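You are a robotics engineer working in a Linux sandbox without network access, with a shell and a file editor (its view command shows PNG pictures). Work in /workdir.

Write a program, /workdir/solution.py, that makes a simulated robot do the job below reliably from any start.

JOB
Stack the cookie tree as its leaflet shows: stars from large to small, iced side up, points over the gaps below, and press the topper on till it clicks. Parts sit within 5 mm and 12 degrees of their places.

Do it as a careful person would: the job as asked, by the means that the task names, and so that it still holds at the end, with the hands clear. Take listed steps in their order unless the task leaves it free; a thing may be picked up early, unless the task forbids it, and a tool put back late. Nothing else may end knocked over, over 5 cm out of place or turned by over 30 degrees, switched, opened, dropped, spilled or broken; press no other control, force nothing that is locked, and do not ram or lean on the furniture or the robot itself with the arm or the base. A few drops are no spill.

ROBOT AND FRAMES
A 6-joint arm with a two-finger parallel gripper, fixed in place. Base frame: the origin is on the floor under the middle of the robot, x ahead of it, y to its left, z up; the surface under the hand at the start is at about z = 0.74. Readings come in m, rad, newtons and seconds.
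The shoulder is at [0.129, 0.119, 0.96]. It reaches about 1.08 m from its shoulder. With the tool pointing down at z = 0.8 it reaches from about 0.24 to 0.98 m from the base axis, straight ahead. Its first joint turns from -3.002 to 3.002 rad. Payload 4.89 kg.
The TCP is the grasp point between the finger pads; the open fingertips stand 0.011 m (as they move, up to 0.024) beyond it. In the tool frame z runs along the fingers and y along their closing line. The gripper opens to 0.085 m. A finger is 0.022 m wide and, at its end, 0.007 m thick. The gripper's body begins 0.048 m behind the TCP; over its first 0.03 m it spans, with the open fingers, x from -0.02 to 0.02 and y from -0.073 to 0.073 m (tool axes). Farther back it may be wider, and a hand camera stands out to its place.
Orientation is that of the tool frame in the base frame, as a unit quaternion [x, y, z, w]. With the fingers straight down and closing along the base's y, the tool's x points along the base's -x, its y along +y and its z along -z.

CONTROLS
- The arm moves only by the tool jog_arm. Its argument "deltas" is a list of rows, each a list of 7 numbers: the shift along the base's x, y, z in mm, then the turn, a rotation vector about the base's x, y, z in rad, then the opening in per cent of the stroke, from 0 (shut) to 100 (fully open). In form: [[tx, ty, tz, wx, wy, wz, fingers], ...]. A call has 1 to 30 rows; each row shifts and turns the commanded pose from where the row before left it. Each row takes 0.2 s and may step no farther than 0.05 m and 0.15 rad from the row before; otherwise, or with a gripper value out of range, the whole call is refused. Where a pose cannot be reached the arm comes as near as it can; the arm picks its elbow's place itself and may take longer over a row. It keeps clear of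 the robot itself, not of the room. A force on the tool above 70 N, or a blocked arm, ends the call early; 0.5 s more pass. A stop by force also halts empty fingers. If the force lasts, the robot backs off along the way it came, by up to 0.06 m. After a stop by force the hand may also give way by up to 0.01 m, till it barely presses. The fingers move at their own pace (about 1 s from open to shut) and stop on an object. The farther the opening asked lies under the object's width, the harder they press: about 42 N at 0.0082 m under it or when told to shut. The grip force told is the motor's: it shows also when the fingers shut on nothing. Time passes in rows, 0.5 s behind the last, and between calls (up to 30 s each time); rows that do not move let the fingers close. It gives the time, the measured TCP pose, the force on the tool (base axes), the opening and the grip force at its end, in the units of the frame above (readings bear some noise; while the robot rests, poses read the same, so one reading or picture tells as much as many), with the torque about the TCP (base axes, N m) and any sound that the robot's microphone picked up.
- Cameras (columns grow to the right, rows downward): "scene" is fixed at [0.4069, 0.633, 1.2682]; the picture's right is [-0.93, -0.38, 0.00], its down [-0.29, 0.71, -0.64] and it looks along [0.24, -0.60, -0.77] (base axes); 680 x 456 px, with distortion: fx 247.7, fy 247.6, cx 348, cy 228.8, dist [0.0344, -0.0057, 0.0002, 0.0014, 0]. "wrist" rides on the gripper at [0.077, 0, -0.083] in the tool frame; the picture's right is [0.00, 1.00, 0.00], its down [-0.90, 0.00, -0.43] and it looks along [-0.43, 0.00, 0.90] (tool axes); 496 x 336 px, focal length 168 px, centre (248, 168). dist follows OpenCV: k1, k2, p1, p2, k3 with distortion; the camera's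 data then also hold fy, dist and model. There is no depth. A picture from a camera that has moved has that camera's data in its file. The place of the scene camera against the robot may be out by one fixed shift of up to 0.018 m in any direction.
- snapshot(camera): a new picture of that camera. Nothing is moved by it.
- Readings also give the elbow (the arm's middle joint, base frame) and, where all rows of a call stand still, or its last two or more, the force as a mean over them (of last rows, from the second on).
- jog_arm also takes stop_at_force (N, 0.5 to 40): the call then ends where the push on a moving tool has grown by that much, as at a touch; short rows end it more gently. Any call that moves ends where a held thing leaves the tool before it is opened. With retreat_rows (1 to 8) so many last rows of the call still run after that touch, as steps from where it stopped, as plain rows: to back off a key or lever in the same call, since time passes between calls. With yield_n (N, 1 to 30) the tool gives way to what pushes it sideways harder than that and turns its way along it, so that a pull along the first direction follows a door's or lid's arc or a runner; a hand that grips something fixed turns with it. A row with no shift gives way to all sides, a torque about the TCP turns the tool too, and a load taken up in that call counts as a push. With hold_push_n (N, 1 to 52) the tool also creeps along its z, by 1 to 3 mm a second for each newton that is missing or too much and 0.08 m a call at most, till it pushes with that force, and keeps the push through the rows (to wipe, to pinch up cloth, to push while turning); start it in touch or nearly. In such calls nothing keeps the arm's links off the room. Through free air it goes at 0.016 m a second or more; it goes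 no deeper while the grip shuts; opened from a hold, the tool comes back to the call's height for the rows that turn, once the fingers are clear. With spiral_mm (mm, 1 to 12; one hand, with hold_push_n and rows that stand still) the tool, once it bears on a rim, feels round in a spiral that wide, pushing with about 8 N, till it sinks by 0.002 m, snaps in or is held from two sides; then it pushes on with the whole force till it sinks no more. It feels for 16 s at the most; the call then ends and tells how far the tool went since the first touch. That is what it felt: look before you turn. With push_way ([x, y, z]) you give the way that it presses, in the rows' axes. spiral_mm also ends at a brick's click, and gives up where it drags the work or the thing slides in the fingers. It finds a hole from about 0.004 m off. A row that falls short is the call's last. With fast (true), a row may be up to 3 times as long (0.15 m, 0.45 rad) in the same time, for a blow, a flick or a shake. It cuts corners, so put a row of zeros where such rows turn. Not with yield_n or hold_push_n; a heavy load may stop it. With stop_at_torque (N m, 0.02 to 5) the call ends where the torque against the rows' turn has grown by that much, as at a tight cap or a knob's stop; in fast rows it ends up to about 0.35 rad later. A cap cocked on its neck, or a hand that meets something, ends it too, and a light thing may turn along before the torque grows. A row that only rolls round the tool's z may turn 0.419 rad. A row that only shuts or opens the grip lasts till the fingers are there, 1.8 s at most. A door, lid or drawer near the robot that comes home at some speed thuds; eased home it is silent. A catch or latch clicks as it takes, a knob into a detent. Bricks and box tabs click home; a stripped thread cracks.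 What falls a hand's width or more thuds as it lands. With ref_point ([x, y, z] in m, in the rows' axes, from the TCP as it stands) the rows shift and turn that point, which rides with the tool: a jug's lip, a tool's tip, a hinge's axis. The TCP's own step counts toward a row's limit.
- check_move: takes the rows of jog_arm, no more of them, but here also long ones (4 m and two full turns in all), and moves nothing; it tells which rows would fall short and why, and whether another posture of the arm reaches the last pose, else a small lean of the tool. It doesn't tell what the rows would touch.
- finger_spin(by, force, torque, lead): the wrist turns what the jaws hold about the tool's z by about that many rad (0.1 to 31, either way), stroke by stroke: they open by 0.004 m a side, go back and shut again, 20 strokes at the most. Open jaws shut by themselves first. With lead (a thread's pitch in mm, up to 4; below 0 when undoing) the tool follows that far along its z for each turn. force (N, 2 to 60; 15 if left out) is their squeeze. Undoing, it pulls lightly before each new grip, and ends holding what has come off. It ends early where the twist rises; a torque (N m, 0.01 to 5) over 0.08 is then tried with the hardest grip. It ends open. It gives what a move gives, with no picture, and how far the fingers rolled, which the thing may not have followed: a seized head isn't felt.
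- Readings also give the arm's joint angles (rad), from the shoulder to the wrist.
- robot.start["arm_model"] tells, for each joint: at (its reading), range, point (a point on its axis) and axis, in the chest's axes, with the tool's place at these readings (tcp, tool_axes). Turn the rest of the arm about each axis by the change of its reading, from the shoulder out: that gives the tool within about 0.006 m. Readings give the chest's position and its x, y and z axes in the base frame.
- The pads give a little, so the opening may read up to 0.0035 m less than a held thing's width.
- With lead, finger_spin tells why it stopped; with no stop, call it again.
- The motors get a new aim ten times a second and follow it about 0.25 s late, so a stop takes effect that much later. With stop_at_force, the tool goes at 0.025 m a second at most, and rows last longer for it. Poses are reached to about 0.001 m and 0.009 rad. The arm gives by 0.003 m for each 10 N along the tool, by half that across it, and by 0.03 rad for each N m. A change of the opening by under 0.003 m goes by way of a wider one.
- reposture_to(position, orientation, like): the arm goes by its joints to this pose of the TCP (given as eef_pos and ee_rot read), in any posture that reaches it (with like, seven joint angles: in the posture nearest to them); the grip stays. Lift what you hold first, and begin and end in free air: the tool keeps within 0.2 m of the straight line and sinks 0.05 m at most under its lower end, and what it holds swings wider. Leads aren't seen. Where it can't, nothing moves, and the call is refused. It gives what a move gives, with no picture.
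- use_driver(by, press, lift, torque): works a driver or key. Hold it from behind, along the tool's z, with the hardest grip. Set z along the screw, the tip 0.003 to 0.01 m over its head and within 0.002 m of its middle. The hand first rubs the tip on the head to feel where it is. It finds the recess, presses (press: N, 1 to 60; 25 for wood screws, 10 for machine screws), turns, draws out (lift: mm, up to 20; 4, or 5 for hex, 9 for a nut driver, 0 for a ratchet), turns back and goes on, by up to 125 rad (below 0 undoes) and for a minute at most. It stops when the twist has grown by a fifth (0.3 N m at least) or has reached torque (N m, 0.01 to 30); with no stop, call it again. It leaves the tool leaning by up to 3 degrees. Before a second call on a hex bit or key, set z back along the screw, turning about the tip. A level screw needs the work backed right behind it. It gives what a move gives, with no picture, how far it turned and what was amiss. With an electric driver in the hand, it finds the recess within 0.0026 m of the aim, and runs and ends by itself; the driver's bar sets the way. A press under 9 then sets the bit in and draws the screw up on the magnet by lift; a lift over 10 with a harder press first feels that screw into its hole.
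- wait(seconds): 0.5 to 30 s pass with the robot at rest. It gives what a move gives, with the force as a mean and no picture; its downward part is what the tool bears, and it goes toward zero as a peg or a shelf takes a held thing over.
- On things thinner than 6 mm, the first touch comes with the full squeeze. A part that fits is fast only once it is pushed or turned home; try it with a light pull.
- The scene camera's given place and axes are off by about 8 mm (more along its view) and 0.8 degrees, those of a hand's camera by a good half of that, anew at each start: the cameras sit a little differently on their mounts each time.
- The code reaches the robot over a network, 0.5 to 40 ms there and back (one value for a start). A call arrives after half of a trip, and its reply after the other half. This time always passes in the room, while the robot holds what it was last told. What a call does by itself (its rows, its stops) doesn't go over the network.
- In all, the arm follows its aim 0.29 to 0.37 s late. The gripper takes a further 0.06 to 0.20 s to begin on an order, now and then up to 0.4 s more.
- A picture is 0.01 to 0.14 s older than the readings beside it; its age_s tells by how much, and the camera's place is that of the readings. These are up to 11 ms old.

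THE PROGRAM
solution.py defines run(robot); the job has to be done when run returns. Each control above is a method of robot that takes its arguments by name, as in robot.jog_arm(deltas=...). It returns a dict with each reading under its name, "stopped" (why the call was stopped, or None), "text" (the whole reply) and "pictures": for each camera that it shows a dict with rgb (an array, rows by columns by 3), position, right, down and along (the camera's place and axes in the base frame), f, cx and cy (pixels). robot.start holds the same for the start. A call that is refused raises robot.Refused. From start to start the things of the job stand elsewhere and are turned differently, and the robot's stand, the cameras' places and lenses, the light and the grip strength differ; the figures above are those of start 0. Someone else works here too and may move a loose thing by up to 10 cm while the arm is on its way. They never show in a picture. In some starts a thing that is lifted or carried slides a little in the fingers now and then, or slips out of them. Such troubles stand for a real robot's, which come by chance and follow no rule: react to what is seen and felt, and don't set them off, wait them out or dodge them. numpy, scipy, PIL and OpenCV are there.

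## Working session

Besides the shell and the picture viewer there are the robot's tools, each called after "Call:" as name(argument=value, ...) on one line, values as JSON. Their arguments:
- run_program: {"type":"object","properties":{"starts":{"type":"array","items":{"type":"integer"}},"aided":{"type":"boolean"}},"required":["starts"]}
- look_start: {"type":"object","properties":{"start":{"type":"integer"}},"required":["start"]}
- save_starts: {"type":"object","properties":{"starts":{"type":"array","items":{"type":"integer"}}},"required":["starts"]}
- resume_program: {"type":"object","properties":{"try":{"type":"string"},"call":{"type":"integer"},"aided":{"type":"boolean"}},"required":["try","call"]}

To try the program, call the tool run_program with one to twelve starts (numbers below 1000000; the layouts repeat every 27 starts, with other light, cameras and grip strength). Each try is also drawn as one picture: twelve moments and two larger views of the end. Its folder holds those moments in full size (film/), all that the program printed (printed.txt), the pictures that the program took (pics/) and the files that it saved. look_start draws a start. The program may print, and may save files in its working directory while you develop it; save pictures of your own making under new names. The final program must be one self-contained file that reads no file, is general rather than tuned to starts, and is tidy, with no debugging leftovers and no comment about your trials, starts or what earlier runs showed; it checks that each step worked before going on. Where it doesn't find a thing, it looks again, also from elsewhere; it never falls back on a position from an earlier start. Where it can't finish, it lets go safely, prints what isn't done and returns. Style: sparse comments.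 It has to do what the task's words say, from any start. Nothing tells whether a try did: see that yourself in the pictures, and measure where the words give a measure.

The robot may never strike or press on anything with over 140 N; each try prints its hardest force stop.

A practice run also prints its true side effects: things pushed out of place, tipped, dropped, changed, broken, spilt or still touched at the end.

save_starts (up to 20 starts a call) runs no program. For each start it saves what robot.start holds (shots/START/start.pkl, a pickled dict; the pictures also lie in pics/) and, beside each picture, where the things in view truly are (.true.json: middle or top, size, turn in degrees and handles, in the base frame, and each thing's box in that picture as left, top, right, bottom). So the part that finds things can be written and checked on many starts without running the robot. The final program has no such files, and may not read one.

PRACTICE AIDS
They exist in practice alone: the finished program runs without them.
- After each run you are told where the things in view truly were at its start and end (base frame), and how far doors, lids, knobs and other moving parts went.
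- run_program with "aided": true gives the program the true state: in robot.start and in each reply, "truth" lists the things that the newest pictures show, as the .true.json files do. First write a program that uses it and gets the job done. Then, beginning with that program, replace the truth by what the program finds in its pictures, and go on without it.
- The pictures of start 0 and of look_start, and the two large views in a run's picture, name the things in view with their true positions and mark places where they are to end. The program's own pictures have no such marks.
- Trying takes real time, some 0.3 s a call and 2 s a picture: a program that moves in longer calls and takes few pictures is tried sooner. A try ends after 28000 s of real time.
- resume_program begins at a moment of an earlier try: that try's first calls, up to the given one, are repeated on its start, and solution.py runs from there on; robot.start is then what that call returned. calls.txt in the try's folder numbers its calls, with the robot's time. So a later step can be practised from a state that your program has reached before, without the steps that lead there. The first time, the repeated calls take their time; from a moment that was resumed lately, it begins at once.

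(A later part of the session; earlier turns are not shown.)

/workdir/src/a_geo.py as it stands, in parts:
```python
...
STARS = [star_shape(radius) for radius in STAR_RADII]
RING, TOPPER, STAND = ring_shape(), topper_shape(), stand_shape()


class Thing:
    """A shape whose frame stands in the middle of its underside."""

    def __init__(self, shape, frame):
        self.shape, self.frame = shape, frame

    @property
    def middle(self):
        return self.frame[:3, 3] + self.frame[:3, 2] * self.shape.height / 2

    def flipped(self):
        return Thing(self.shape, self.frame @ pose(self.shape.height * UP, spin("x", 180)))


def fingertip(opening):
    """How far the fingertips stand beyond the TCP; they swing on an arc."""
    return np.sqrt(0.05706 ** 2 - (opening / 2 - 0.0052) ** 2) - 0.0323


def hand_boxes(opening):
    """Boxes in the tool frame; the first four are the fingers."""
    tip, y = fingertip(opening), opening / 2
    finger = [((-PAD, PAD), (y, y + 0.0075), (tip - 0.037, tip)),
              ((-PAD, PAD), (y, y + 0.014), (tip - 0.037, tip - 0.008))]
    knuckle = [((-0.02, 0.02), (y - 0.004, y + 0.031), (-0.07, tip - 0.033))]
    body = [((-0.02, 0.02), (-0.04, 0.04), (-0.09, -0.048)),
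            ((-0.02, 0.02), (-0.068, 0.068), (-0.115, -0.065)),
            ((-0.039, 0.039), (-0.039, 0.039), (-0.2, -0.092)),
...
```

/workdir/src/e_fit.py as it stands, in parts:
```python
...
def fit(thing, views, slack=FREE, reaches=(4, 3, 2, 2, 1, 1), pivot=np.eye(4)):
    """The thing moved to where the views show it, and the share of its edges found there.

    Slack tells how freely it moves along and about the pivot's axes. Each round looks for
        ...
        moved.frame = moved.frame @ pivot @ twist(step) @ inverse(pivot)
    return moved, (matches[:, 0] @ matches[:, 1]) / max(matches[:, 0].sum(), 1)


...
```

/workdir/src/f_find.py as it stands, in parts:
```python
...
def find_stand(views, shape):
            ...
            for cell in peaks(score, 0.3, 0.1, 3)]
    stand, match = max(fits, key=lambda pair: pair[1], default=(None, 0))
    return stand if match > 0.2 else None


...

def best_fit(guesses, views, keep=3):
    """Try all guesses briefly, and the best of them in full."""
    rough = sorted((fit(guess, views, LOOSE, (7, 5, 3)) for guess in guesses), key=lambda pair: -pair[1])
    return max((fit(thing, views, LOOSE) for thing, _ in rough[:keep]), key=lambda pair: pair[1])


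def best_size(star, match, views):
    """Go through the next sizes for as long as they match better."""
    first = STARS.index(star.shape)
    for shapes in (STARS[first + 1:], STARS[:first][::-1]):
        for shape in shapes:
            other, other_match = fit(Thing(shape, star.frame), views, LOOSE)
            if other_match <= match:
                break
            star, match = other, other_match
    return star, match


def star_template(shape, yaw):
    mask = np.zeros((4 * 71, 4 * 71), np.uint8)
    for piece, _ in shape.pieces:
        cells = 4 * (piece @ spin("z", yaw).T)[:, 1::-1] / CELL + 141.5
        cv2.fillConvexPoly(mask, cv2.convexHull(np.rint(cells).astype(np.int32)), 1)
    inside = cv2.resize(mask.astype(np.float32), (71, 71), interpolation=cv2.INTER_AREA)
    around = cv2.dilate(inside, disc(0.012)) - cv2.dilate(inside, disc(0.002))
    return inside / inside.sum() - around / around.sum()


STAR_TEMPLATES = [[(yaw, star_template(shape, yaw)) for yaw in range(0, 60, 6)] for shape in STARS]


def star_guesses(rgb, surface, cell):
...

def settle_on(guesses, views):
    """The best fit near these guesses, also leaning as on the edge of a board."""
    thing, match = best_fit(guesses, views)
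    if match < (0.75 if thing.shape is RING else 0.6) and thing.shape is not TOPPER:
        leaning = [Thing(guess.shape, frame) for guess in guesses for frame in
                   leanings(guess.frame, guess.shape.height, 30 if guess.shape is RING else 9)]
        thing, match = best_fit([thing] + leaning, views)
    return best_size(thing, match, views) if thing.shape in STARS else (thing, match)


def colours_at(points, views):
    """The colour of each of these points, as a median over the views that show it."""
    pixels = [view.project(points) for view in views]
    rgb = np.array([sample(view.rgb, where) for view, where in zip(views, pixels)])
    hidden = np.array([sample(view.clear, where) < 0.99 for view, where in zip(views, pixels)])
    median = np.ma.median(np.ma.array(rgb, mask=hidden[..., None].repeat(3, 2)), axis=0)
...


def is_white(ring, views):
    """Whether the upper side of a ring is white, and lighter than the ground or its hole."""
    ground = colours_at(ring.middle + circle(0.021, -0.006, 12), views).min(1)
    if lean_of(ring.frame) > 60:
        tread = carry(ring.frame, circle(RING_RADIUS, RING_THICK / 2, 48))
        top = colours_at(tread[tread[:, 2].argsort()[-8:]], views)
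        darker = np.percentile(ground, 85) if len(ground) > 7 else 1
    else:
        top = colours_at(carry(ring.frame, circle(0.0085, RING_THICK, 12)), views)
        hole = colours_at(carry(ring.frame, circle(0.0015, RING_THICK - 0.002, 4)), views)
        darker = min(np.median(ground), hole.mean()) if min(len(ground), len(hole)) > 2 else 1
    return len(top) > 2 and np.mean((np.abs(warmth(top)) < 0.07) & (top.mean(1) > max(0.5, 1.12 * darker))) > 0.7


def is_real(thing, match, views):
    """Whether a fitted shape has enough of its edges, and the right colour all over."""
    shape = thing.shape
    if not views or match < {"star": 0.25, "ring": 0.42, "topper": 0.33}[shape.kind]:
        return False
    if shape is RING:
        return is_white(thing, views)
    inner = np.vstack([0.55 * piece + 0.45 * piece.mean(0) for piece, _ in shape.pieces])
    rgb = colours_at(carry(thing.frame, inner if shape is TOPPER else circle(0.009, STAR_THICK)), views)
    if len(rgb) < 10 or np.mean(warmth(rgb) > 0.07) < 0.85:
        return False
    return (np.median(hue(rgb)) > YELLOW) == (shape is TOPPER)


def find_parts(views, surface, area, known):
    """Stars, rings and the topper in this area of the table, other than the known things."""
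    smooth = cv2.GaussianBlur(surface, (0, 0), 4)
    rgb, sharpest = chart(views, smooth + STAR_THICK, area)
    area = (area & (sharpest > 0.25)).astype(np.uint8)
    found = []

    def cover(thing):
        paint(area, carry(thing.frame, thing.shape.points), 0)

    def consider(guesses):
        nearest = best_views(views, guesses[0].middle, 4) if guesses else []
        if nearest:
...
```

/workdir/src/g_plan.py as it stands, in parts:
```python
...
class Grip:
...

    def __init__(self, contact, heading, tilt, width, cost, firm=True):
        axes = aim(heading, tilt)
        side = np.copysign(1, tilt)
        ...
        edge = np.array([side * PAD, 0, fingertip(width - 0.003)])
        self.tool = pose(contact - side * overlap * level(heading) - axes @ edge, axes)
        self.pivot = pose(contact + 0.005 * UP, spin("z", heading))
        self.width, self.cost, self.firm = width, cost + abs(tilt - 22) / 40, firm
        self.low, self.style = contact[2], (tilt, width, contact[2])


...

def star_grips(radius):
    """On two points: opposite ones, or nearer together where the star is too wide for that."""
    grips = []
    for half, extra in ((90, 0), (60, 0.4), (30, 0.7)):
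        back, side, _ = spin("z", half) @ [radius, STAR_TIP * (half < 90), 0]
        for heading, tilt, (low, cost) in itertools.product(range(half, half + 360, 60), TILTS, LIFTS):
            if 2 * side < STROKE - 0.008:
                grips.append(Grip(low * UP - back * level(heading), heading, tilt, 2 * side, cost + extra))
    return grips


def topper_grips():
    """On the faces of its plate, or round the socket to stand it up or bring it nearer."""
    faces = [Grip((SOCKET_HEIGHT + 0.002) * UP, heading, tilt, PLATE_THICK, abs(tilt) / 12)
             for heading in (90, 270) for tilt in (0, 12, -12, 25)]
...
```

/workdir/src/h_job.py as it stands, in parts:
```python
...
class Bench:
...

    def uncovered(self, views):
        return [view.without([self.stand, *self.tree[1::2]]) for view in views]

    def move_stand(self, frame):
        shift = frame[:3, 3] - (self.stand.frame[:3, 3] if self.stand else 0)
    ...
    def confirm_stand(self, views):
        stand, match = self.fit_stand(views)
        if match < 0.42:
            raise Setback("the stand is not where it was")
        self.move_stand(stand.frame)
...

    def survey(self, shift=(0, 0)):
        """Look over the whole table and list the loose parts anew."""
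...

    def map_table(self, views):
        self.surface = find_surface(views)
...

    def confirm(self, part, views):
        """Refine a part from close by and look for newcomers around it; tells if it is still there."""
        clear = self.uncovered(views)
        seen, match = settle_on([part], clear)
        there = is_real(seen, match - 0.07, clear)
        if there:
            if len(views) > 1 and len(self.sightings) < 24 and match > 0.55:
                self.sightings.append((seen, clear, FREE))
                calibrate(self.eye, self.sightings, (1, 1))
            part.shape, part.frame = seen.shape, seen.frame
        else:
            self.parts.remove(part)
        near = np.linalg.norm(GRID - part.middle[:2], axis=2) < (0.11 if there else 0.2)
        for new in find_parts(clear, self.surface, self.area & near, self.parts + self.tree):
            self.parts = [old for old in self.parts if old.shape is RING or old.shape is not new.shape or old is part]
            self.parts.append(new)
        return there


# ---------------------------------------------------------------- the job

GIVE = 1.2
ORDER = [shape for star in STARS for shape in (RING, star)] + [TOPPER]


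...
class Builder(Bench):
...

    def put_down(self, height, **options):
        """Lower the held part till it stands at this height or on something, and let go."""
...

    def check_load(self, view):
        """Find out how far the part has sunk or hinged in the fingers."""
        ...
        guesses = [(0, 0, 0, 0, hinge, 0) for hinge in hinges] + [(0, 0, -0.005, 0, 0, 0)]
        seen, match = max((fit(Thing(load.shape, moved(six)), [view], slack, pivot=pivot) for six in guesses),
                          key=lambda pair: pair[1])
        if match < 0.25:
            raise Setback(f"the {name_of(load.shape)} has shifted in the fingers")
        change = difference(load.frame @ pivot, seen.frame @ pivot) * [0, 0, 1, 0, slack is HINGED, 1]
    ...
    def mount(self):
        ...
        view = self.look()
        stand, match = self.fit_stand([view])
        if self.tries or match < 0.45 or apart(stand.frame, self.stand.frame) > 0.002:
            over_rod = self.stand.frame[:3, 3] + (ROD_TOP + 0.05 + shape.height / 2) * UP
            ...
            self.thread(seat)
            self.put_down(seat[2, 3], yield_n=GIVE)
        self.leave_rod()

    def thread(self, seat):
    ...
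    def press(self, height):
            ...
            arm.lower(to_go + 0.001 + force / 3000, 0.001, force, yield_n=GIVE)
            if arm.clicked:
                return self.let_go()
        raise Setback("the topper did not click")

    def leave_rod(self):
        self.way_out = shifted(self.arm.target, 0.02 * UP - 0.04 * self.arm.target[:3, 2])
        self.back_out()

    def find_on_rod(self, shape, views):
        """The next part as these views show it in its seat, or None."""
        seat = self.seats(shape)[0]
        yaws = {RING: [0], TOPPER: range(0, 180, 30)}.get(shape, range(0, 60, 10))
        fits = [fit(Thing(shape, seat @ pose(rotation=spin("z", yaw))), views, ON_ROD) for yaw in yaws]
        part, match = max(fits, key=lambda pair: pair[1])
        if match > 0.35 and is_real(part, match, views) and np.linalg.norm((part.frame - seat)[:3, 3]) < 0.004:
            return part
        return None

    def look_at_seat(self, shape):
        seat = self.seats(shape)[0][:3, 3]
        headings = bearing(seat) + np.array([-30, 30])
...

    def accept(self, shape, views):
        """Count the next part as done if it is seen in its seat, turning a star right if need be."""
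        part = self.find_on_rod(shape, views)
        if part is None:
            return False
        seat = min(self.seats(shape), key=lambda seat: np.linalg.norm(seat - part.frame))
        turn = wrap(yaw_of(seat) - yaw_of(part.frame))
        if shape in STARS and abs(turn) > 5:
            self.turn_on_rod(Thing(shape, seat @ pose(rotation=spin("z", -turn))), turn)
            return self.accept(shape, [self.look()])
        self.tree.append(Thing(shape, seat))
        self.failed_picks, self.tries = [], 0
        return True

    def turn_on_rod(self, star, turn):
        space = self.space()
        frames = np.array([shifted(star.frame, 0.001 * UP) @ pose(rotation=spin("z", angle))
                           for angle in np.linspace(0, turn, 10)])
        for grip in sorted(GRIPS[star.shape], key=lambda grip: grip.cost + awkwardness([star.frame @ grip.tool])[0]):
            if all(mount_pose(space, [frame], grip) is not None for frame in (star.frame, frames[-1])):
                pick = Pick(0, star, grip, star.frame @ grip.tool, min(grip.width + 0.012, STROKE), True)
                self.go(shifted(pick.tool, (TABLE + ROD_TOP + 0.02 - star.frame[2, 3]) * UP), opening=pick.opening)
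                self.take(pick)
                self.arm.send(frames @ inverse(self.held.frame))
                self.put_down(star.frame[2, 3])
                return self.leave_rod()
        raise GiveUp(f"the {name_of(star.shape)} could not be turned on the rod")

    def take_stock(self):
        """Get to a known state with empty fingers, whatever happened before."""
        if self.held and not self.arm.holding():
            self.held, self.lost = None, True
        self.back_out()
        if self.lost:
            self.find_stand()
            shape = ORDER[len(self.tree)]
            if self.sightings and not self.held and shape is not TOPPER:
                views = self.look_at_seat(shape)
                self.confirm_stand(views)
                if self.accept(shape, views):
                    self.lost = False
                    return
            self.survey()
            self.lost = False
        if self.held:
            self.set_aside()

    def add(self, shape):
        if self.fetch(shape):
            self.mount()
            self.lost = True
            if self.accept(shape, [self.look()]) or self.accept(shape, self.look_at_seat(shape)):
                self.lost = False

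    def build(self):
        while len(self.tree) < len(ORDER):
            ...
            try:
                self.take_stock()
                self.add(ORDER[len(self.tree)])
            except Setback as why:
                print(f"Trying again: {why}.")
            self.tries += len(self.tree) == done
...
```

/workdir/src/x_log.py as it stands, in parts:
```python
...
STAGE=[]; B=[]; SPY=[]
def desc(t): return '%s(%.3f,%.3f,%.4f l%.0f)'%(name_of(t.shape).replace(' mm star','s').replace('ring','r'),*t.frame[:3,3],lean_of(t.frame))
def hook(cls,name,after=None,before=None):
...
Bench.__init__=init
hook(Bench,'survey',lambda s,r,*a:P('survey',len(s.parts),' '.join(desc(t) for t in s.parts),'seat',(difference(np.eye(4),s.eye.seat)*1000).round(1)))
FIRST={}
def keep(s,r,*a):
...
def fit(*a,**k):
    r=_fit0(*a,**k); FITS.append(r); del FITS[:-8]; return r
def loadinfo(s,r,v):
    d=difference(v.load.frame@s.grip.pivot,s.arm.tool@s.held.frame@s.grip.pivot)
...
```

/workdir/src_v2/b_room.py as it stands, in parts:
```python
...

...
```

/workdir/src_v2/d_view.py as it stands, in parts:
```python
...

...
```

View /workdir/pics/s6.png

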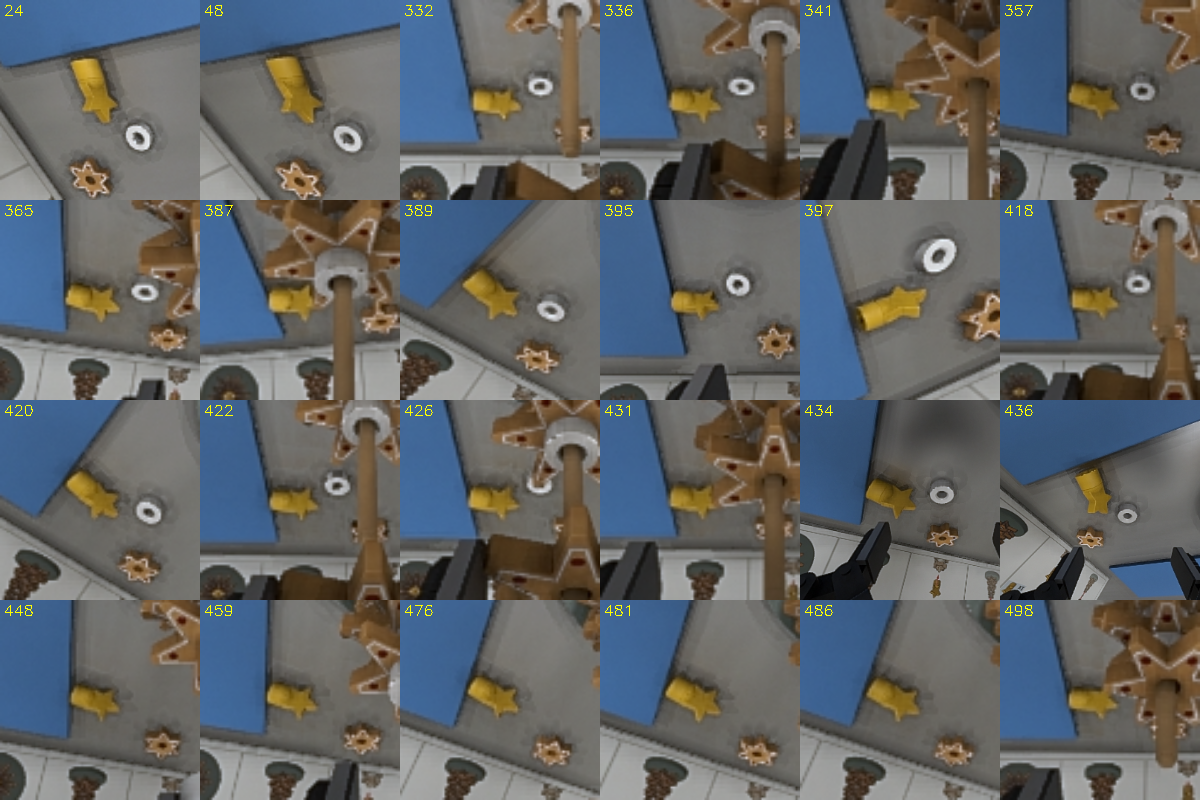

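```bash
cd /workdir && rm -rf src_v2 && cp -r src src_v2 && python3 - <<'EOF'
def sub(path, old, new):
    s=open(path).read(); assert s.count(old)==1,(path,old,s.count(old)); open(path,'w').write(s.replace(old,new))
def between(path, a, b, new):
    s=open(path).read(); i=s.index(a); j=s.index(b,i) if b else len(s); open(path,'w').write(s[:i]+new+s[j:])
A,Dv,E,F,Gp,H=['src/'+n for n in 'a_geo.py d_view.py e_fit.py f_find.py g_plan.py h_job.py'.split()]

between(A,'class Thing','def fingertip','''class Thing:
    """A shape whose frame stands in the middle of its underside; match is the share of its edges seen."""

    def __init__(self, shape, frame, match=0.0):
        self.shape, self.frame, self.match = shape, frame, match

    @property
    def middle(self):
        return self.frame[:3, 3] + self.frame[:3, 2] * self.shape.height / 2

    @property
    def points(self):
        return carry(self.frame, self.shape.points)

    def flipped(self):
        return Thing(self.shape, self.frame @ flip(self.shape.height), self.match)


def flip(height):
    return pose(height * UP, spin("x", 180))


def ranked(things):
    return sorted(things, key=lambda thing: -thing.match)


''')
sub(Dv,'''        for thing in filter(None, [self.load, *things]):
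            view.hide(carry(thing.frame, thing.shape.points))
''','''        for thing in filter(None, [self.load, *things]):
            for piece, _ in thing.shape.pieces:
                view.hide(carry(thing.frame, piece))
''')
sub(E,'''    """The thing moved to where the views show it, and the share of its edges found there.
''','''    """The thing moved to where the views show it.
''')
sub(E,'''    return moved, (matches[:, 0] @ matches[:, 1]) / max(matches[:, 0].sum(), 1)
''','''    moved.match = (matches[:, 0] @ matches[:, 1]) / max(matches[:, 0].sum(), 1)
    return moved
''')
sub(F,'''    stand, match = max(fits, key=lambda pair: pair[1], default=(None, 0))
    return stand if match > 0.2 else None
''','''    return next((stand for stand in ranked(fits) if stand.match > 0.2), None)
''')
between(F,'def best_fit','def star_template','''def best_fit(guesses, views, keep=3):
    """Try all guesses briefly, and the best of them in full."""
    rough = ranked(fit(guess, views, LOOSE, (7, 5, 3)) for guess in guesses)
    return ranked(fit(thing, views, LOOSE) for thing in rough[:keep])[0]


def best_size(star, views):
    """Go through the next sizes for as long as they match better."""
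    first = STARS.index(star.shape)
    for shapes in (STARS[first + 1:], STARS[:first][::-1]):
        for shape in shapes:
            other = fit(Thing(shape, star.frame), views, LOOSE)
            if other.match <= star.match:
                break
            star = other
    return star


def icing(star, views):
    """Above 0 if the star's top shows a piped line, below if it shows none, 0 if it is not in view."""
    plain = [np.zeros(0)]
    for view in views:
        points, normals, kinds = edges_of(star, view)
        piped = kinds == EDGE_KINDS.index("icing")
        if piped.sum() > 8:
            plain.append(seek(view, view.project(carry(star.frame, points[piped])), normals[piped], kinds[piped], 1.5)[1])
    plain = np.concatenate(plain)
    return (plain - 0.25).sum() / (len(plain) + 20)


''')
between(F,'def settle_on','def colours_at','''def settle_on(guesses, views):
    """The best fit near these guesses, also leaning as on the edge of a board, or upside down."""
    thing = best_fit(guesses, views)
    if thing.match < (0.75 if thing.shape is RING else 0.6) and thing.shape is not TOPPER:
        leaning = [Thing(guess.shape, frame) for guess in guesses for frame in
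                   leanings(guess.frame, guess.shape.height, 30 if guess.shape is RING else 9)]
        thing = best_fit([thing] + leaning, views)
    if thing.shape in STARS:
        thing = best_size(thing, views)
        if icing(thing.flipped(), views) > icing(thing, views):
            thing = best_size(fit(thing.flipped(), views, LOOSE), views)
    return thing


''')
between(F,'def is_white',None,'''def is_white(ring, views):
    """Whether the upper side of a ring is colourless, and lighter than the ground or its hole."""
    ground = colours_at(ring.middle + circle(0.021, -0.006, 12), views).min(1)
    top = colours_at(carry(ring.frame, circle(0.0085, RING_THICK, 12)), views)
    hole = colours_at(carry(ring.frame, circle(0.0015, RING_THICK - 0.002, 4)), views)
    on_rim = lean_of(ring.frame) > 60
    if on_rim:
        tread = carry(ring.frame, circle(RING_RADIUS, RING_THICK / 2, 48))
        top = colours_at(tread[tread[:, 2].argsort()[-8:]], views)
    if len(top) < 3 or len(hole) < 1 or len(ground) < 3 + 3 * on_rim or np.mean(np.abs(warmth(top)) < 0.07) < 0.7:
        return False
    light = np.percentile(top.mean(1), 30)
    if on_rim:
        return light > 1.1 * np.percentile(ground, 85) and ring.match > 0.5
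    return (light > 1.1 * np.median(ground) and light + ring.match > 1) or light > max(0.55, 1.5 * hole.mean())


def is_real(thing, views, strictness=0.0):
    """Whether a fitted shape has enough of its edges, and the right colour all over."""
    shape = thing.shape
    if not views or thing.match < {"star": 0.25, "ring": 0.42, "topper": 0.33}[shape.kind] + strictness:
        return False
    if shape is RING:
        return is_white(thing, views)
    inner = circle(0.009, STAR_THICK * (1 + thing.frame[2, 2]) / 2)
    if shape is TOPPER:
        inner = np.vstack([0.55 * piece + 0.45 * piece.mean(0) for piece, _ in shape.pieces])
    rgb = colours_at(carry(thing.frame, inner), views)
    if len(rgb) < 10 or np.mean(warmth(rgb) > 0.07) < 0.85:
        return False
    return (np.median(hue(rgb)) > YELLOW) == (shape is TOPPER)


def find_parts(views, surface, area, known):
    """Stars, rings and the topper that lie on this surface in this area, other than the known things."""
    smooth = cv2.GaussianBlur(surface, (0, 0), 4)
    rgb, sharpest = chart(views, smooth + STAR_THICK, area)
    area = (area & (sharpest > 0.25)).astype(np.uint8)
    found = []

    def consider(guesses):
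        nearest = best_views(views, guesses[0].middle, 4) if guesses else []
        if nearest:
            thing = settle_on(guesses, nearest)
            if is_real(thing, nearest) and all(
                    np.linalg.norm(thing.middle - other.middle) > 0.015 for other in known + found):
                found.append(thing)
                paint(area, thing.points, 0)

    for thing in known:
        if thing.middle[2] > surface[cell_of(thing.middle)]:
            paint(area, thing.points, 0)
    warm, yellow = warmth(rgb) > 0.1, hue(rgb) > YELLOW
    for cell in peaks(band_mean(warm * ~yellow * area, 0.005, 0.015), 0.5, 0.02, 40):
        if area[cell]:
            consider(star_guesses(rgb, smooth, cell))
    pale = rgb.min(2)
    rim = band_mean(pale, 0.006, 0.011)
    score = (2 * rim - band_mean(pale, -1, 0.004) - band_mean(pale, 0.014, 0.019)) / (rim + 0.1)
    white = (np.abs(band_mean(warmth(rgb), 0.006, 0.011)) < 0.08) & (rim > 0.3)
    for cell in peaks(score * area * white, 0.15, 0.018, 16):
        consider([Thing(RING, pose((*GRID[cell], smooth[cell])))])
    if sum(thing.shape is RING for thing in known + found) < len(STARS):
        rgb = chart(views, smooth + 0.022, area)[0]
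        white = np.abs(band_mean(warmth(rgb), -1, 0.006)) < 0.08
        score = (band_mean(rgb.min(2), -1, 0.006) - band_mean(rgb.min(2), 0.02, 0.026)) / (rim + 0.1)
        for cell in peaks(score * area * white, 0.2, 0.025, 5):
            consider(rim_guesses(np.append(GRID[cell], smooth[cell])))
    if not any(thing.shape is TOPPER for thing in known):
        blobs = cv2.morphologyEx((yellow & warm).astype(np.uint8), cv2.MORPH_CLOSE, disc(0.004))
        count, labels, sizes, _ = cv2.connectedComponentsWithStats(blobs)
        for k in range(1, count):
            blob = (labels == k) & (area > 0)
            if blob.sum() * CELL ** 2 > 0.0002 and sizes[k, 2:4].max() * CELL < 0.1:
                spot = GRID[blob].mean(0)
                consider(topper_guesses(np.append(spot, smooth[cell_of(spot)])))
    return found


def unexplained(view, shape, known):
    """A picture that is 1 where the shape's colour shows, -1 where it doesn't and 0 on known things."""
    rgb = cv2.GaussianBlur(view.rgb, (0, 0), 0.7)
    coloured = np.clip(warmth(rgb) / 0.03 - 3, -1, 1)
    coloured[(hue(rgb) > YELLOW) != (shape is TOPPER)] = -1
    coloured = cv2.morphologyEx(coloured, cv2.MORPH_CLOSE, np.ones((3, 3)))
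    return cv2.GaussianBlur(coloured * view.without(known).clear, (0, 0), 1)


def find_tumbled(shape, views, area, known):
    """A star or the topper in any pose: first where its colour is left over, then how it fills that place."""
    pictures = [unexplained(view, shape, known) for view in views]

    def filled(points):
        return sum(sample(picture, view.project(points)) for picture, view in zip(pictures, views))

    places = []
    for height in np.arange(TABLE + 0.008, TABLE + ROD_TOP, 0.01):
        score = np.zeros(area[::3, ::3].shape, np.float32)
        spots = GRID[::3, ::3][area[::3, ::3]]
        score[area[::3, ::3]] = np.maximum(filled(np.c_[spots, np.full(len(spots), height)]), 0) ** 2
        score = cv2.GaussianBlur(score, (0, 0), 1.5)
        cell = np.unravel_index(score.argmax(), score.shape)
        places.append((score[cell], *GRID[::3, ::3][cell], height))
    place = np.array(max(places)[1:])

    centre = shape.height / 2 * UP
    inner = np.vstack([0.85 * piece[::len(piece) // 16 + 1] + 0.15 * piece.mean(0) for piece, _ in shape.pieces]) - centre
    random = np.random.default_rng(0)
    turns = Rotation.from_quat(random.normal(size=(4000, 4))).as_matrix()
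    middles = place + random.normal(0, 0.25 * shape.radius, (4000, 3))
    for spread in (0.25, 0.18, 0.12, 0.08, 0.05, 0.03, 0.02):
        points = inner @ turns.transpose(0, 2, 1) + middles[:, None]
        score = filled(points).mean(1) - 100 * np.maximum(TABLE - points[..., 2].min(1), 0)
        best = np.argsort(-score)[:50]
        guesses = [Thing(shape, pose(middles[k] - turns[k] @ centre, turns[k])) for k in best[::5]]
        turns = Rotation.from_rotvec(random.normal(0, spread, (2000, 3))).as_matrix() @ turns[best].repeat(40, 0)
        middles = middles[best].repeat(40, 0) + random.normal(0, 0.6 * spread * shape.radius, (2000, 3))
    return guesses
''')

# ---- grips
sub(Gp,'''    def __init__(self, contact, heading, tilt, width, cost, firm=True):
''','''    def __init__(self, contact, heading, tilt, width, cost, firm=True, face=np.eye(4)):
''')
sub(Gp,'''        self.tool = pose(contact''','''        self.tool = face @ pose(contact''')
sub(Gp,'''        self.low, self.style''','''        self.heading = yaw_of(face @ self.pivot)
        self.low, self.style''')
between(Gp,'def star_grips','def topper_grips','''def star_grips(radius):
    """On two points, opposite or nearer together; those from the plain side are for turning it over."""
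    grips = []
    for half, extra in ((90, 0), (60, 0.4), (30, 0.7)):
        back, side, _ = spin("z", half) @ [radius, STAR_TIP * (half < 90), 0]
        for heading, tilt, (low, cost) in itertools.product(range(half, half + 360, 60), TILTS, LIFTS):
            if 2 * side < STROKE - 0.008:
                place = (low * UP - back * level(heading), heading, tilt, 2 * side)
                grips.append(Grip(*place, cost + extra))
                grips.append(Grip(*place, cost + 1 - extra + 5 * (tilt < 40), False, flip(STAR_THICK)))
    return grips


''')

# ---- job
between(H,'    def uncovered','    def move_stand','''    def uncovered(self, views, height=TABLE):
        """The views without the rod and the tree, as far as it stands over this height."""
        over = [part for part in self.tree if part.middle[2] > height]
        return [view.without([self.stand, *over]) for view in views]

''')
sub(H,'''        stand, match = self.fit_stand(views)
        if match < 0.42:
''','''        stand = self.fit_stand(views)
        if stand.match < 0.42:
''')
between(H,'    def survey','    def map_table','''    def survey(self, shift=(0, 0), views=()):
        """Look over the whole table and list the loose parts anew."""
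        views = list(views)
        for ahead, aside, heading in ((-0.15, 0.36, 0), (0.11, 0.32, 35), (0.1, 0.08, 0), (0.11, -0.3, -30),
                                      (-0.15, -0.38, -20), (-0.17, -0.14, 0), (-0.17, 0.12, 0)):
            views += self.look_at(self.stand.frame[:3, 3] + [ahead + shift[0], aside + shift[1], 0.25], heading, 0)
        if not self.sightings:
            self.calibrate_on_stand(views)
            self.map_table(self.uncovered(views))
        clear = self.uncovered(views)
        self.parts = find_parts(clear, self.surface, self.area & ~around(self.stand.middle, 0.02), self.tree)
        if not self.sightings:
            self.sightings = [(copy.copy(self.stand), views, FLAT)]
            self.sightings += [(copy.copy(part), best_views(clear, part.middle, 6), FREE) for part in self.parts]
            calibrate(self.eye, self.sightings)
            self.move_stand(self.sightings[0][0].frame)
        self.find_fallen(views)
        self.mark_clutter(clear)

    def sort_out(self):
        """Keep no more parts of a shape than there can be; tells which shapes are missing."""
        missing, parts, self.parts = ORDER[len(self.tree) + bool(self.held):], ranked(self.parts), []
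        for part in parts:
            if part.shape in missing:
                missing.remove(part.shape)
                self.parts.append(part)
        return missing

    def find_fallen(self, views):
        """Look for the next part in odd places and poses, unless it was plainly seen."""
        missing, shape = self.sort_out(), ORDER[len(self.tree)]
        if shape is RING and RING in missing:
            stars = [part for part in self.tree[-1:] + self.parts if part.shape in STARS]
            supports = [(self.stand, TABLE + BASE_THICK)] + [(star, star.points[:, 2].max()) for star in stars]
            for support, top in supports:
                found = find_parts(self.uncovered(views, top), np.full_like(self.surface, top),
                                   around(support.middle, support.shape.radius + 0.005), self.parts + self.tree)
                self.parts += [part for part in found if part.shape is RING]
        elif not (shape is RING or self.held or any(p.shape is shape and p.match > 0.42 for p in self.parts)):
            known = [self.stand] + self.tree + [part for part in self.parts if part.shape is not shape]
            guesses = find_tumbled(shape, views, self.area, known)
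            nearest = best_views(self.uncovered(views, guesses[0].points[:, 2].min()), guesses[0].middle, 5)
            part = settle_on(guesses, nearest)
            if is_real(part, nearest):
                self.parts.append(part)
        self.sort_out()

''')
between(H,'    def confirm(self','# ---------------------------------------------------------------- the job','''    def confirm(self, part, views):
        """Refine a part from close by and look for newcomers around it; tells if it is still there."""
        clear = self.uncovered(views, part.points[:, 2].min())
        guesses = [part]
        if part.shape is TOPPER:
            guesses += topper_guesses(np.append(part.middle[:2], part.points[:, 2].min()))
        seen = settle_on(guesses, clear)
        there = is_real(seen, clear, 0.05)
        if there:
            if len(views) > 1 and len(self.sightings) < 24 and seen.match > 0.55:
                self.sightings.append((seen, clear, FREE))
                calibrate(self.eye, self.sightings, (1, 1))
            part.shape, part.frame, part.match = seen.shape, seen.frame, seen.match
        else:
            self.parts.remove(part)
        near = self.area & around(part.middle, 0.11 if there else 0.2)
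        for new in find_parts(self.uncovered(views), self.surface, near, self.parts + self.tree):
            self.parts = [old for old in self.parts if old.shape is RING or old.shape is not new.shape or old is part]
            self.parts.append(new)
        return there


''')
sub(H,'''GIVE = 1.2
ORDER = [shape for star in STARS for shape in (RING, star)] + [TOPPER]
''','''GIVE = 1.2
''')
sub(A,'''RING, TOPPER, STAND = ring_shape(), topper_shape(), stand_shape()
''','''RING, TOPPER, STAND = ring_shape(), topper_shape(), stand_shape()
ORDER = [shape for star in STARS for shape in (RING, star)] + [TOPPER]
''')
sub('src/b_room.py','''def disc(radius):''','''def around(point, radius):
    return np.linalg.norm(GRID - point[:2], axis=2) < radius


def disc(radius):''')
between(H,'    def put_down','    def check_load','''    def lower_to(self, height, **options):
        """Lower the held part till its lowest point is at this height or on something; tells how far it is off."""
        def to_go():
            return carry(self.arm.tool @ self.held.frame, self.held.shape.points)[:, 2].min() - height

        for short, step, force in ((0.006, 0.005, 6), (0, 0.002, 4)):
            if to_go() > short and self.arm.lower(to_go() - short, step, force, **options):
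                break
        return to_go()

    def free_spots(self, radius):
        """Places on the table with room all round, the handiest first."""
        even = cv2.erode(self.surface, disc(radius + 0.012)) == self.surface
        empty = self.space().under(GRID, radius + 0.05) == self.surface
        usable = even & empty & self.area & ~around(self.stand.middle, 0.18)
        reach = np.linalg.norm(GRID - SHOULDER[:2], axis=2)
        cost = (np.linalg.norm(GRID - self.arm.tool[:2, 3], axis=2) + 2 * np.abs(reach - 0.58)
                + 0.2 * (self.surface == TABLE))
        return [(*GRID[cell], self.surface[cell]) for cell in peaks(np.where(usable, -cost, -9), -5, 0.04, 30)]

    def set_aside(self):
        """Put the held part down upright, else leaning so that it topples upright, else upside down."""
        space, shape, grip = self.space(), self.held.shape, self.grip
        foot = pose((shape.points @ level(grip.heading)).max() * level(grip.heading), spin("z", grip.heading))
        ways = [(np.eye(4), foot @ pose(rotation=spin("y", lean)) @ inverse(foot)) for lean in (0, 25, 45, 55, 63)]
        ways = ways + [(flip(shape.height),) * 2] if shape in STARS else ways[:1]
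        rise = max(0, 0.001 - grip.low)
        for (resting, leaning), spot in itertools.product(ways, self.free_spots(shape.radius)):
            frames = np.array([pose(spot, spin("z", yaw)) for yaw in range(0, 360, 15)])
            tools = pose((rise + 0.002) * UP) @ frames @ leaning @ inverse(self.held.frame)
            free = tools[:, 2, 2] < -0.22
            free[free] = space.free(tools[free], grip.width + 0.012, margin=0.006)
            free[free] = space.free(pose(HOVER * UP) @ tools[free], self.arm.width, self.held, 0.01, 0.005)
            if free.any():
                best = np.where(free, awkwardness(tools), 9).argmin()
                self.go(shifted(tools[best], HOVER * UP))
                self.way_out = self.arm.target
                self.lower_to(spot[2] + rise)
                self.let_go()
                self.parts.append(Thing(shape, frames[best] @ resting))
                return self.back_out()
        raise GiveUp(f"there is no free spot for the {name_of(shape)}")

''')
sub(H,'''        seen, match = max((fit(Thing(load.shape, moved(six)), [view], slack, pivot=pivot) for six in guesses),
                          key=lambda pair: pair[1])
        if match < 0.25:
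''','''        seen = ranked(fit(Thing(load.shape, moved(six)), [view], slack, pivot=pivot) for six in guesses)[0]
        if seen.match < 0.25:
''')
sub(H,'''        stand, match = self.fit_stand([view])
        if self.tries or match < 0.45''','''        stand = self.fit_stand([view])
        if self.tries or stand.match < 0.45''')
sub(H,'''            self.put_down(seat[2, 3], yield_n=GIVE)
        self.leave_rod()
''','''            if self.lower_to(seat[2, 3] - 0.0005, yield_n=GIVE) > 0.005:
                self.lost = True
                raise Setback(f"the {name_of(shape)} did not reach its seat")
        self.leave_rod()
''')
sub(H,'''            if arm.clicked:
                return self.let_go()
''','''            if arm.clicked:
                return
''')
between(H,'    def leave_rod','    def look_at_seat','''    def leave_rod(self):
        self.let_go()
        self.way_out = shifted(self.arm.target, 0.02 * UP - 0.04 * self.arm.target[:3, 2])
        self.back_out()

    def find_on_rod(self, shape, views):
        """The next part as these views show it in its seat, or None."""
        seat = self.seats(shape)[0]
        yaws = {RING: [0], TOPPER: range(0, 180, 30)}.get(shape, range(0, 60, 10))
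        rises = (0, 0.006) if shape is TOPPER else (0,)
        part = ranked(fit(Thing(shape, seat @ pose(rise * UP, spin("z", yaw))), views, ON_ROD)
                      for yaw in yaws for rise in rises)[0]
        near = np.linalg.norm((part.frame - seat)[:3, 3]) < 0.005 + rises[-1]
        return part if near and part.match > 0.33 else None

''')
between(H,'    def accept','    def take_stock','''    def accept(self, shape, views):
        """Count the next part as done if it is seen in its seat, after putting it right if need be."""
        part = self.find_on_rod(shape, views)
        if part is None:
            return False
        seat = min(self.seats(shape), key=lambda seat: np.linalg.norm(seat - part.frame))
        turn = wrap(yaw_of(seat) - yaw_of(part.frame))
        if shape is TOPPER and not self.arm.clicked:
            self.take_on_rod(shape, [pose((*seat[:2, 3], part.frame[2, 3]), spin("z", yaw_of(part.frame)))])
            self.press(seat[2, 3])
        elif shape in STARS and abs(turn) > 5:
            frames = [seat @ pose(0.0005 * UP, spin("z", angle)) for angle in np.linspace(-turn, 0, 10)]
            self.take_on_rod(shape, frames)
            self.arm.send(np.array(frames) @ inverse(self.held.frame))
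        else:
            self.tree.append(Thing(shape, seat))
            self.failed_picks, self.tries = [], 0
            return True
        self.leave_rod()
        raise Setback(f"the {name_of(shape)} had to be put right")

    def take_on_rod(self, shape, frames):
        """Grip a part that sits on the rod in the first of these frames, with room to reach the last."""
        space, first = self.space(), frames[0]
        grips = [grip for grip in GRIPS[shape] if grip.firm]
        for grip in sorted(grips, key=lambda grip: grip.cost + awkwardness([first @ grip.tool])[0]):
            if all(mount_pose(space, [frame], grip) is not None for frame in (first, frames[-1])):
                pick = Pick(0, Thing(shape, first), grip, first @ grip.tool, min(grip.width + 0.012, STROKE), True)
                self.go(shifted(pick.tool, (TABLE + ROD_TOP + 0.03 - first[2, 3]) * UP), opening=pick.opening)
                return self.take(pick)
        raise GiveUp(f"the {name_of(shape)} could not be put right on the rod")

''')
between(H,'    def take_stock','    def build','''    def take_stock(self):
        """Get to a known state with empty fingers, whatever happened before."""
        if self.held and not self.arm.holding():
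            self.held, self.lost = None, True
        self.back_out()
        if self.lost:
            self.find_stand()
            shape, views = ORDER[len(self.tree)], []
            if self.sightings and not self.held:
                views = self.look_at_seat(shape)
                self.confirm_stand(views)
            if not (views and self.accept(shape, views)):
                self.survey(views=views)
            self.lost = False
        if self.held:
            self.set_aside()

    def add(self, shape):
        if self.fetch(shape):
            self.mount()
            self.lost = True
            self.lost = not self.accept(shape, [self.look()])

''')
sub(H,'''                self.take_stock()
                self.add(ORDER[len(self.tree)])
''','''                self.take_stock()
                if len(self.tree) == done:
                    self.add(ORDER[done])
''')

L='src/x_log.py'
sub(L,"max(q for t,q in FITS[","max(t.match for t in FITS[")
sub(L,"t,q=max((f for f in FITS[-(1 if sh is RING else 6):]),key=lambda p:p[1])","t=ranked(FITS[-(1 if sh is RING else 12 if sh is TOPPER else 6):])[0]; q=t.match")
sub(L,"del FITS[:-8]","del FITS[:-12]")
sub(L,"hook(Builder,'turn_on_rod',None,lambda s,t,a:P('  TURN %.1f'%a))","hook(Builder,'take_on_rod',None,lambda s,t,a:P('  TURN'))")
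sub(L,"'q%.2f'%r[1],((r[0].frame-s.stand.frame)","'q%.2f'%r.match,((r.frame-s.stand.frame)")
sub(L,"lambda s,r,*a:P('survey',len(s.parts),' '.join(desc(t) for t in s.parts)","lambda s,r,*a,**k:P('survey',len(s.parts),' '.join(desc(t) for t in sorted(s.parts,key=lambda t:t.shape is not ORDER[len(s.tree)]))")
sub(L,"def keep(s,r,*a):","def keep(s,r,*a,**k):")
sub(L,"l%.0f)'%(name_of(t.shape).replace(' mm star','s').replace('ring','r'),*t.frame[:3,3],lean_of(t.frame))","l%.0f q%.2f)'%(name_of(t.shape).replace(' mm star','s').replace('ring','r'),*t.frame[:3,3],lean_of(t.frame),t.match)")
EOF
./mk.sh x_log.py; cat > dev/t13.py <<'EOF'
from common import *
mods('a','b','d','e','f'); G=globals()
I=[];Q=[]
for s in map(int,sys.argv[1:]):
    D,eye=load(G,f'surveys/{s}.pkl'); F=D['first']; st=Thing(STAND,F['stand']); N=pickle.load(open(f'surveys/new{s}.pkl','rb'))
    V=[p['view'].without([st]) for p in D['pics'][1:]]
    t1=time.process_time()
    P=find_parts(V,F['surface'],N['area']&~around(st.middle,.02),[])
    ic=[icing(p,best_views(V,p.middle,4)) for p in P if p.shape in STARS]; I+=ic; Q+=[p.match for p in P if p.shape in STARS]
    print(s,len(P),'rings',sum(p.shape is RING for p in P),'stars',len({p.shape for p in P if p.shape in STARS}),'flip',sum(lean_of(p.frame)>60 for p in P if p.shape is not TOPPER),'top',['%.0f q%.2f'%(lean_of(p.frame),p.match) for p in P if p.shape is TOPPER],'icing %.2f'%min(ic),'cpu %.1f'%(time.process_time()-t1))
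print(np.percentile(I,[0,5,50,100]),np.percentile(Q,[0,5,25,50,100]))
EOF
export OMP_NUM_THREADS=1; python3 dev/t13.py 0 1 2 3 4 6 7 8 9 10 11 12 > /tmp/a.txt 2>&1 & python3 dev/t13.py 15 16 17 18 19 20 21 22 23 24 25 26 > /tmp/b.txt 2>&1; wait; cat /tmp/a.txt /tmp/b.txt
```

```text
0 17 rings 8 stars 8 flip 0 top ['1 q0.67'] icing 0.64 cpu 4.1
1 17 rings 8 stars 8 flip 0 top ['1 q0.61'] icing 0.44 cpu 4.8
2 17 rings 8 stars 8 flip 0 top ['3 q0.67'] icing 0.48 cpu 4.5
3 17 rings 8 stars 8 flip 0 top ['3 q0.63'] icing 0.34 cpu 6.4
4 17 rings 8 stars 8 flip 0 top ['105 q0.58'] icing 0.51 cpu 4.3
6 17 rings 8 stars 8 flip 0 top ['3 q0.66'] icing 0.14 cpu 6.9
7 17 rings 8 stars 8 flip 0 top ['1 q0.70'] icing 0.41 cpu 5.4
8 17 rings 8 stars 8 flip 0 top ['1 q0.63'] icing 0.47 cpu 5.0
9 17 rings 8 stars 8 flip 0 top ['2 q0.67'] icing 0.54 cpu 4.7
10 17 rings 8 stars 8 flip 0 top ['0 q0.65'] icing 0.55 cpu 4.8
11 17 rings 8 stars 8 flip 0 top ['1 q0.73'] icing 0.56 cpu 4.0
12 17 rings 8 stars 8 flip 0 top ['5 q0.53'] icing 0.38 cpu 6.5
[0.1353 0.3277 0.618  0.6948] [0.3688 0.4251 0.5638 0.6428 0.8385]
15 17 rings 8 stars 8 flip 0 top ['3 q0.67'] icing 0.50 cpu 5.0
16 17 rings 8 stars 8 flip 0 top ['3 q0.68'] icing 0.46 cpu 4.7
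17 17 rings 8 stars 8 flip 0 top ['3 q0.44'] icing 0.25 cpu 6.9
18 17 rings 8 stars 8 flip 0 top ['3 q0.60'] icing 0.36 cpu 5.9
19 17 rings 8 stars 8 flip 0 top ['3 q0.70'] icing 0.60 cpu 4.1
20 17 rings 8 stars 8 flip 0 top ['3 q0.65'] icing 0.42 cpu 6.2
21 17 rings 8 stars 8 flip 0 top ['4 q0.70'] icing 0.35 cpu 5.3
22 17 rings 8 stars 8 flip 0 top ['1 q0.66'] icing 0.58 cpu 4.9
23 17 rings 8 stars 8 flip 0 top ['86 q0.51'] icing 0.54 cpu 5.1
24 17 rings 8 stars 8 flip 0 top ['3 q0.60'] icing 0.54 cpu 4.9
25 17 rings 8 stars 8 flip 0 top ['1 q0.74'] icing 0.48 cpu 5.3
26 17 rings 8 stars 8 flip 0 top ['2 q0.67'] icing 0.49 cpu 5.1
[0.2474 0.3656 0.5985 0.6896] [0.3384 0.4642 0.5717 0.621  0.8063]
```

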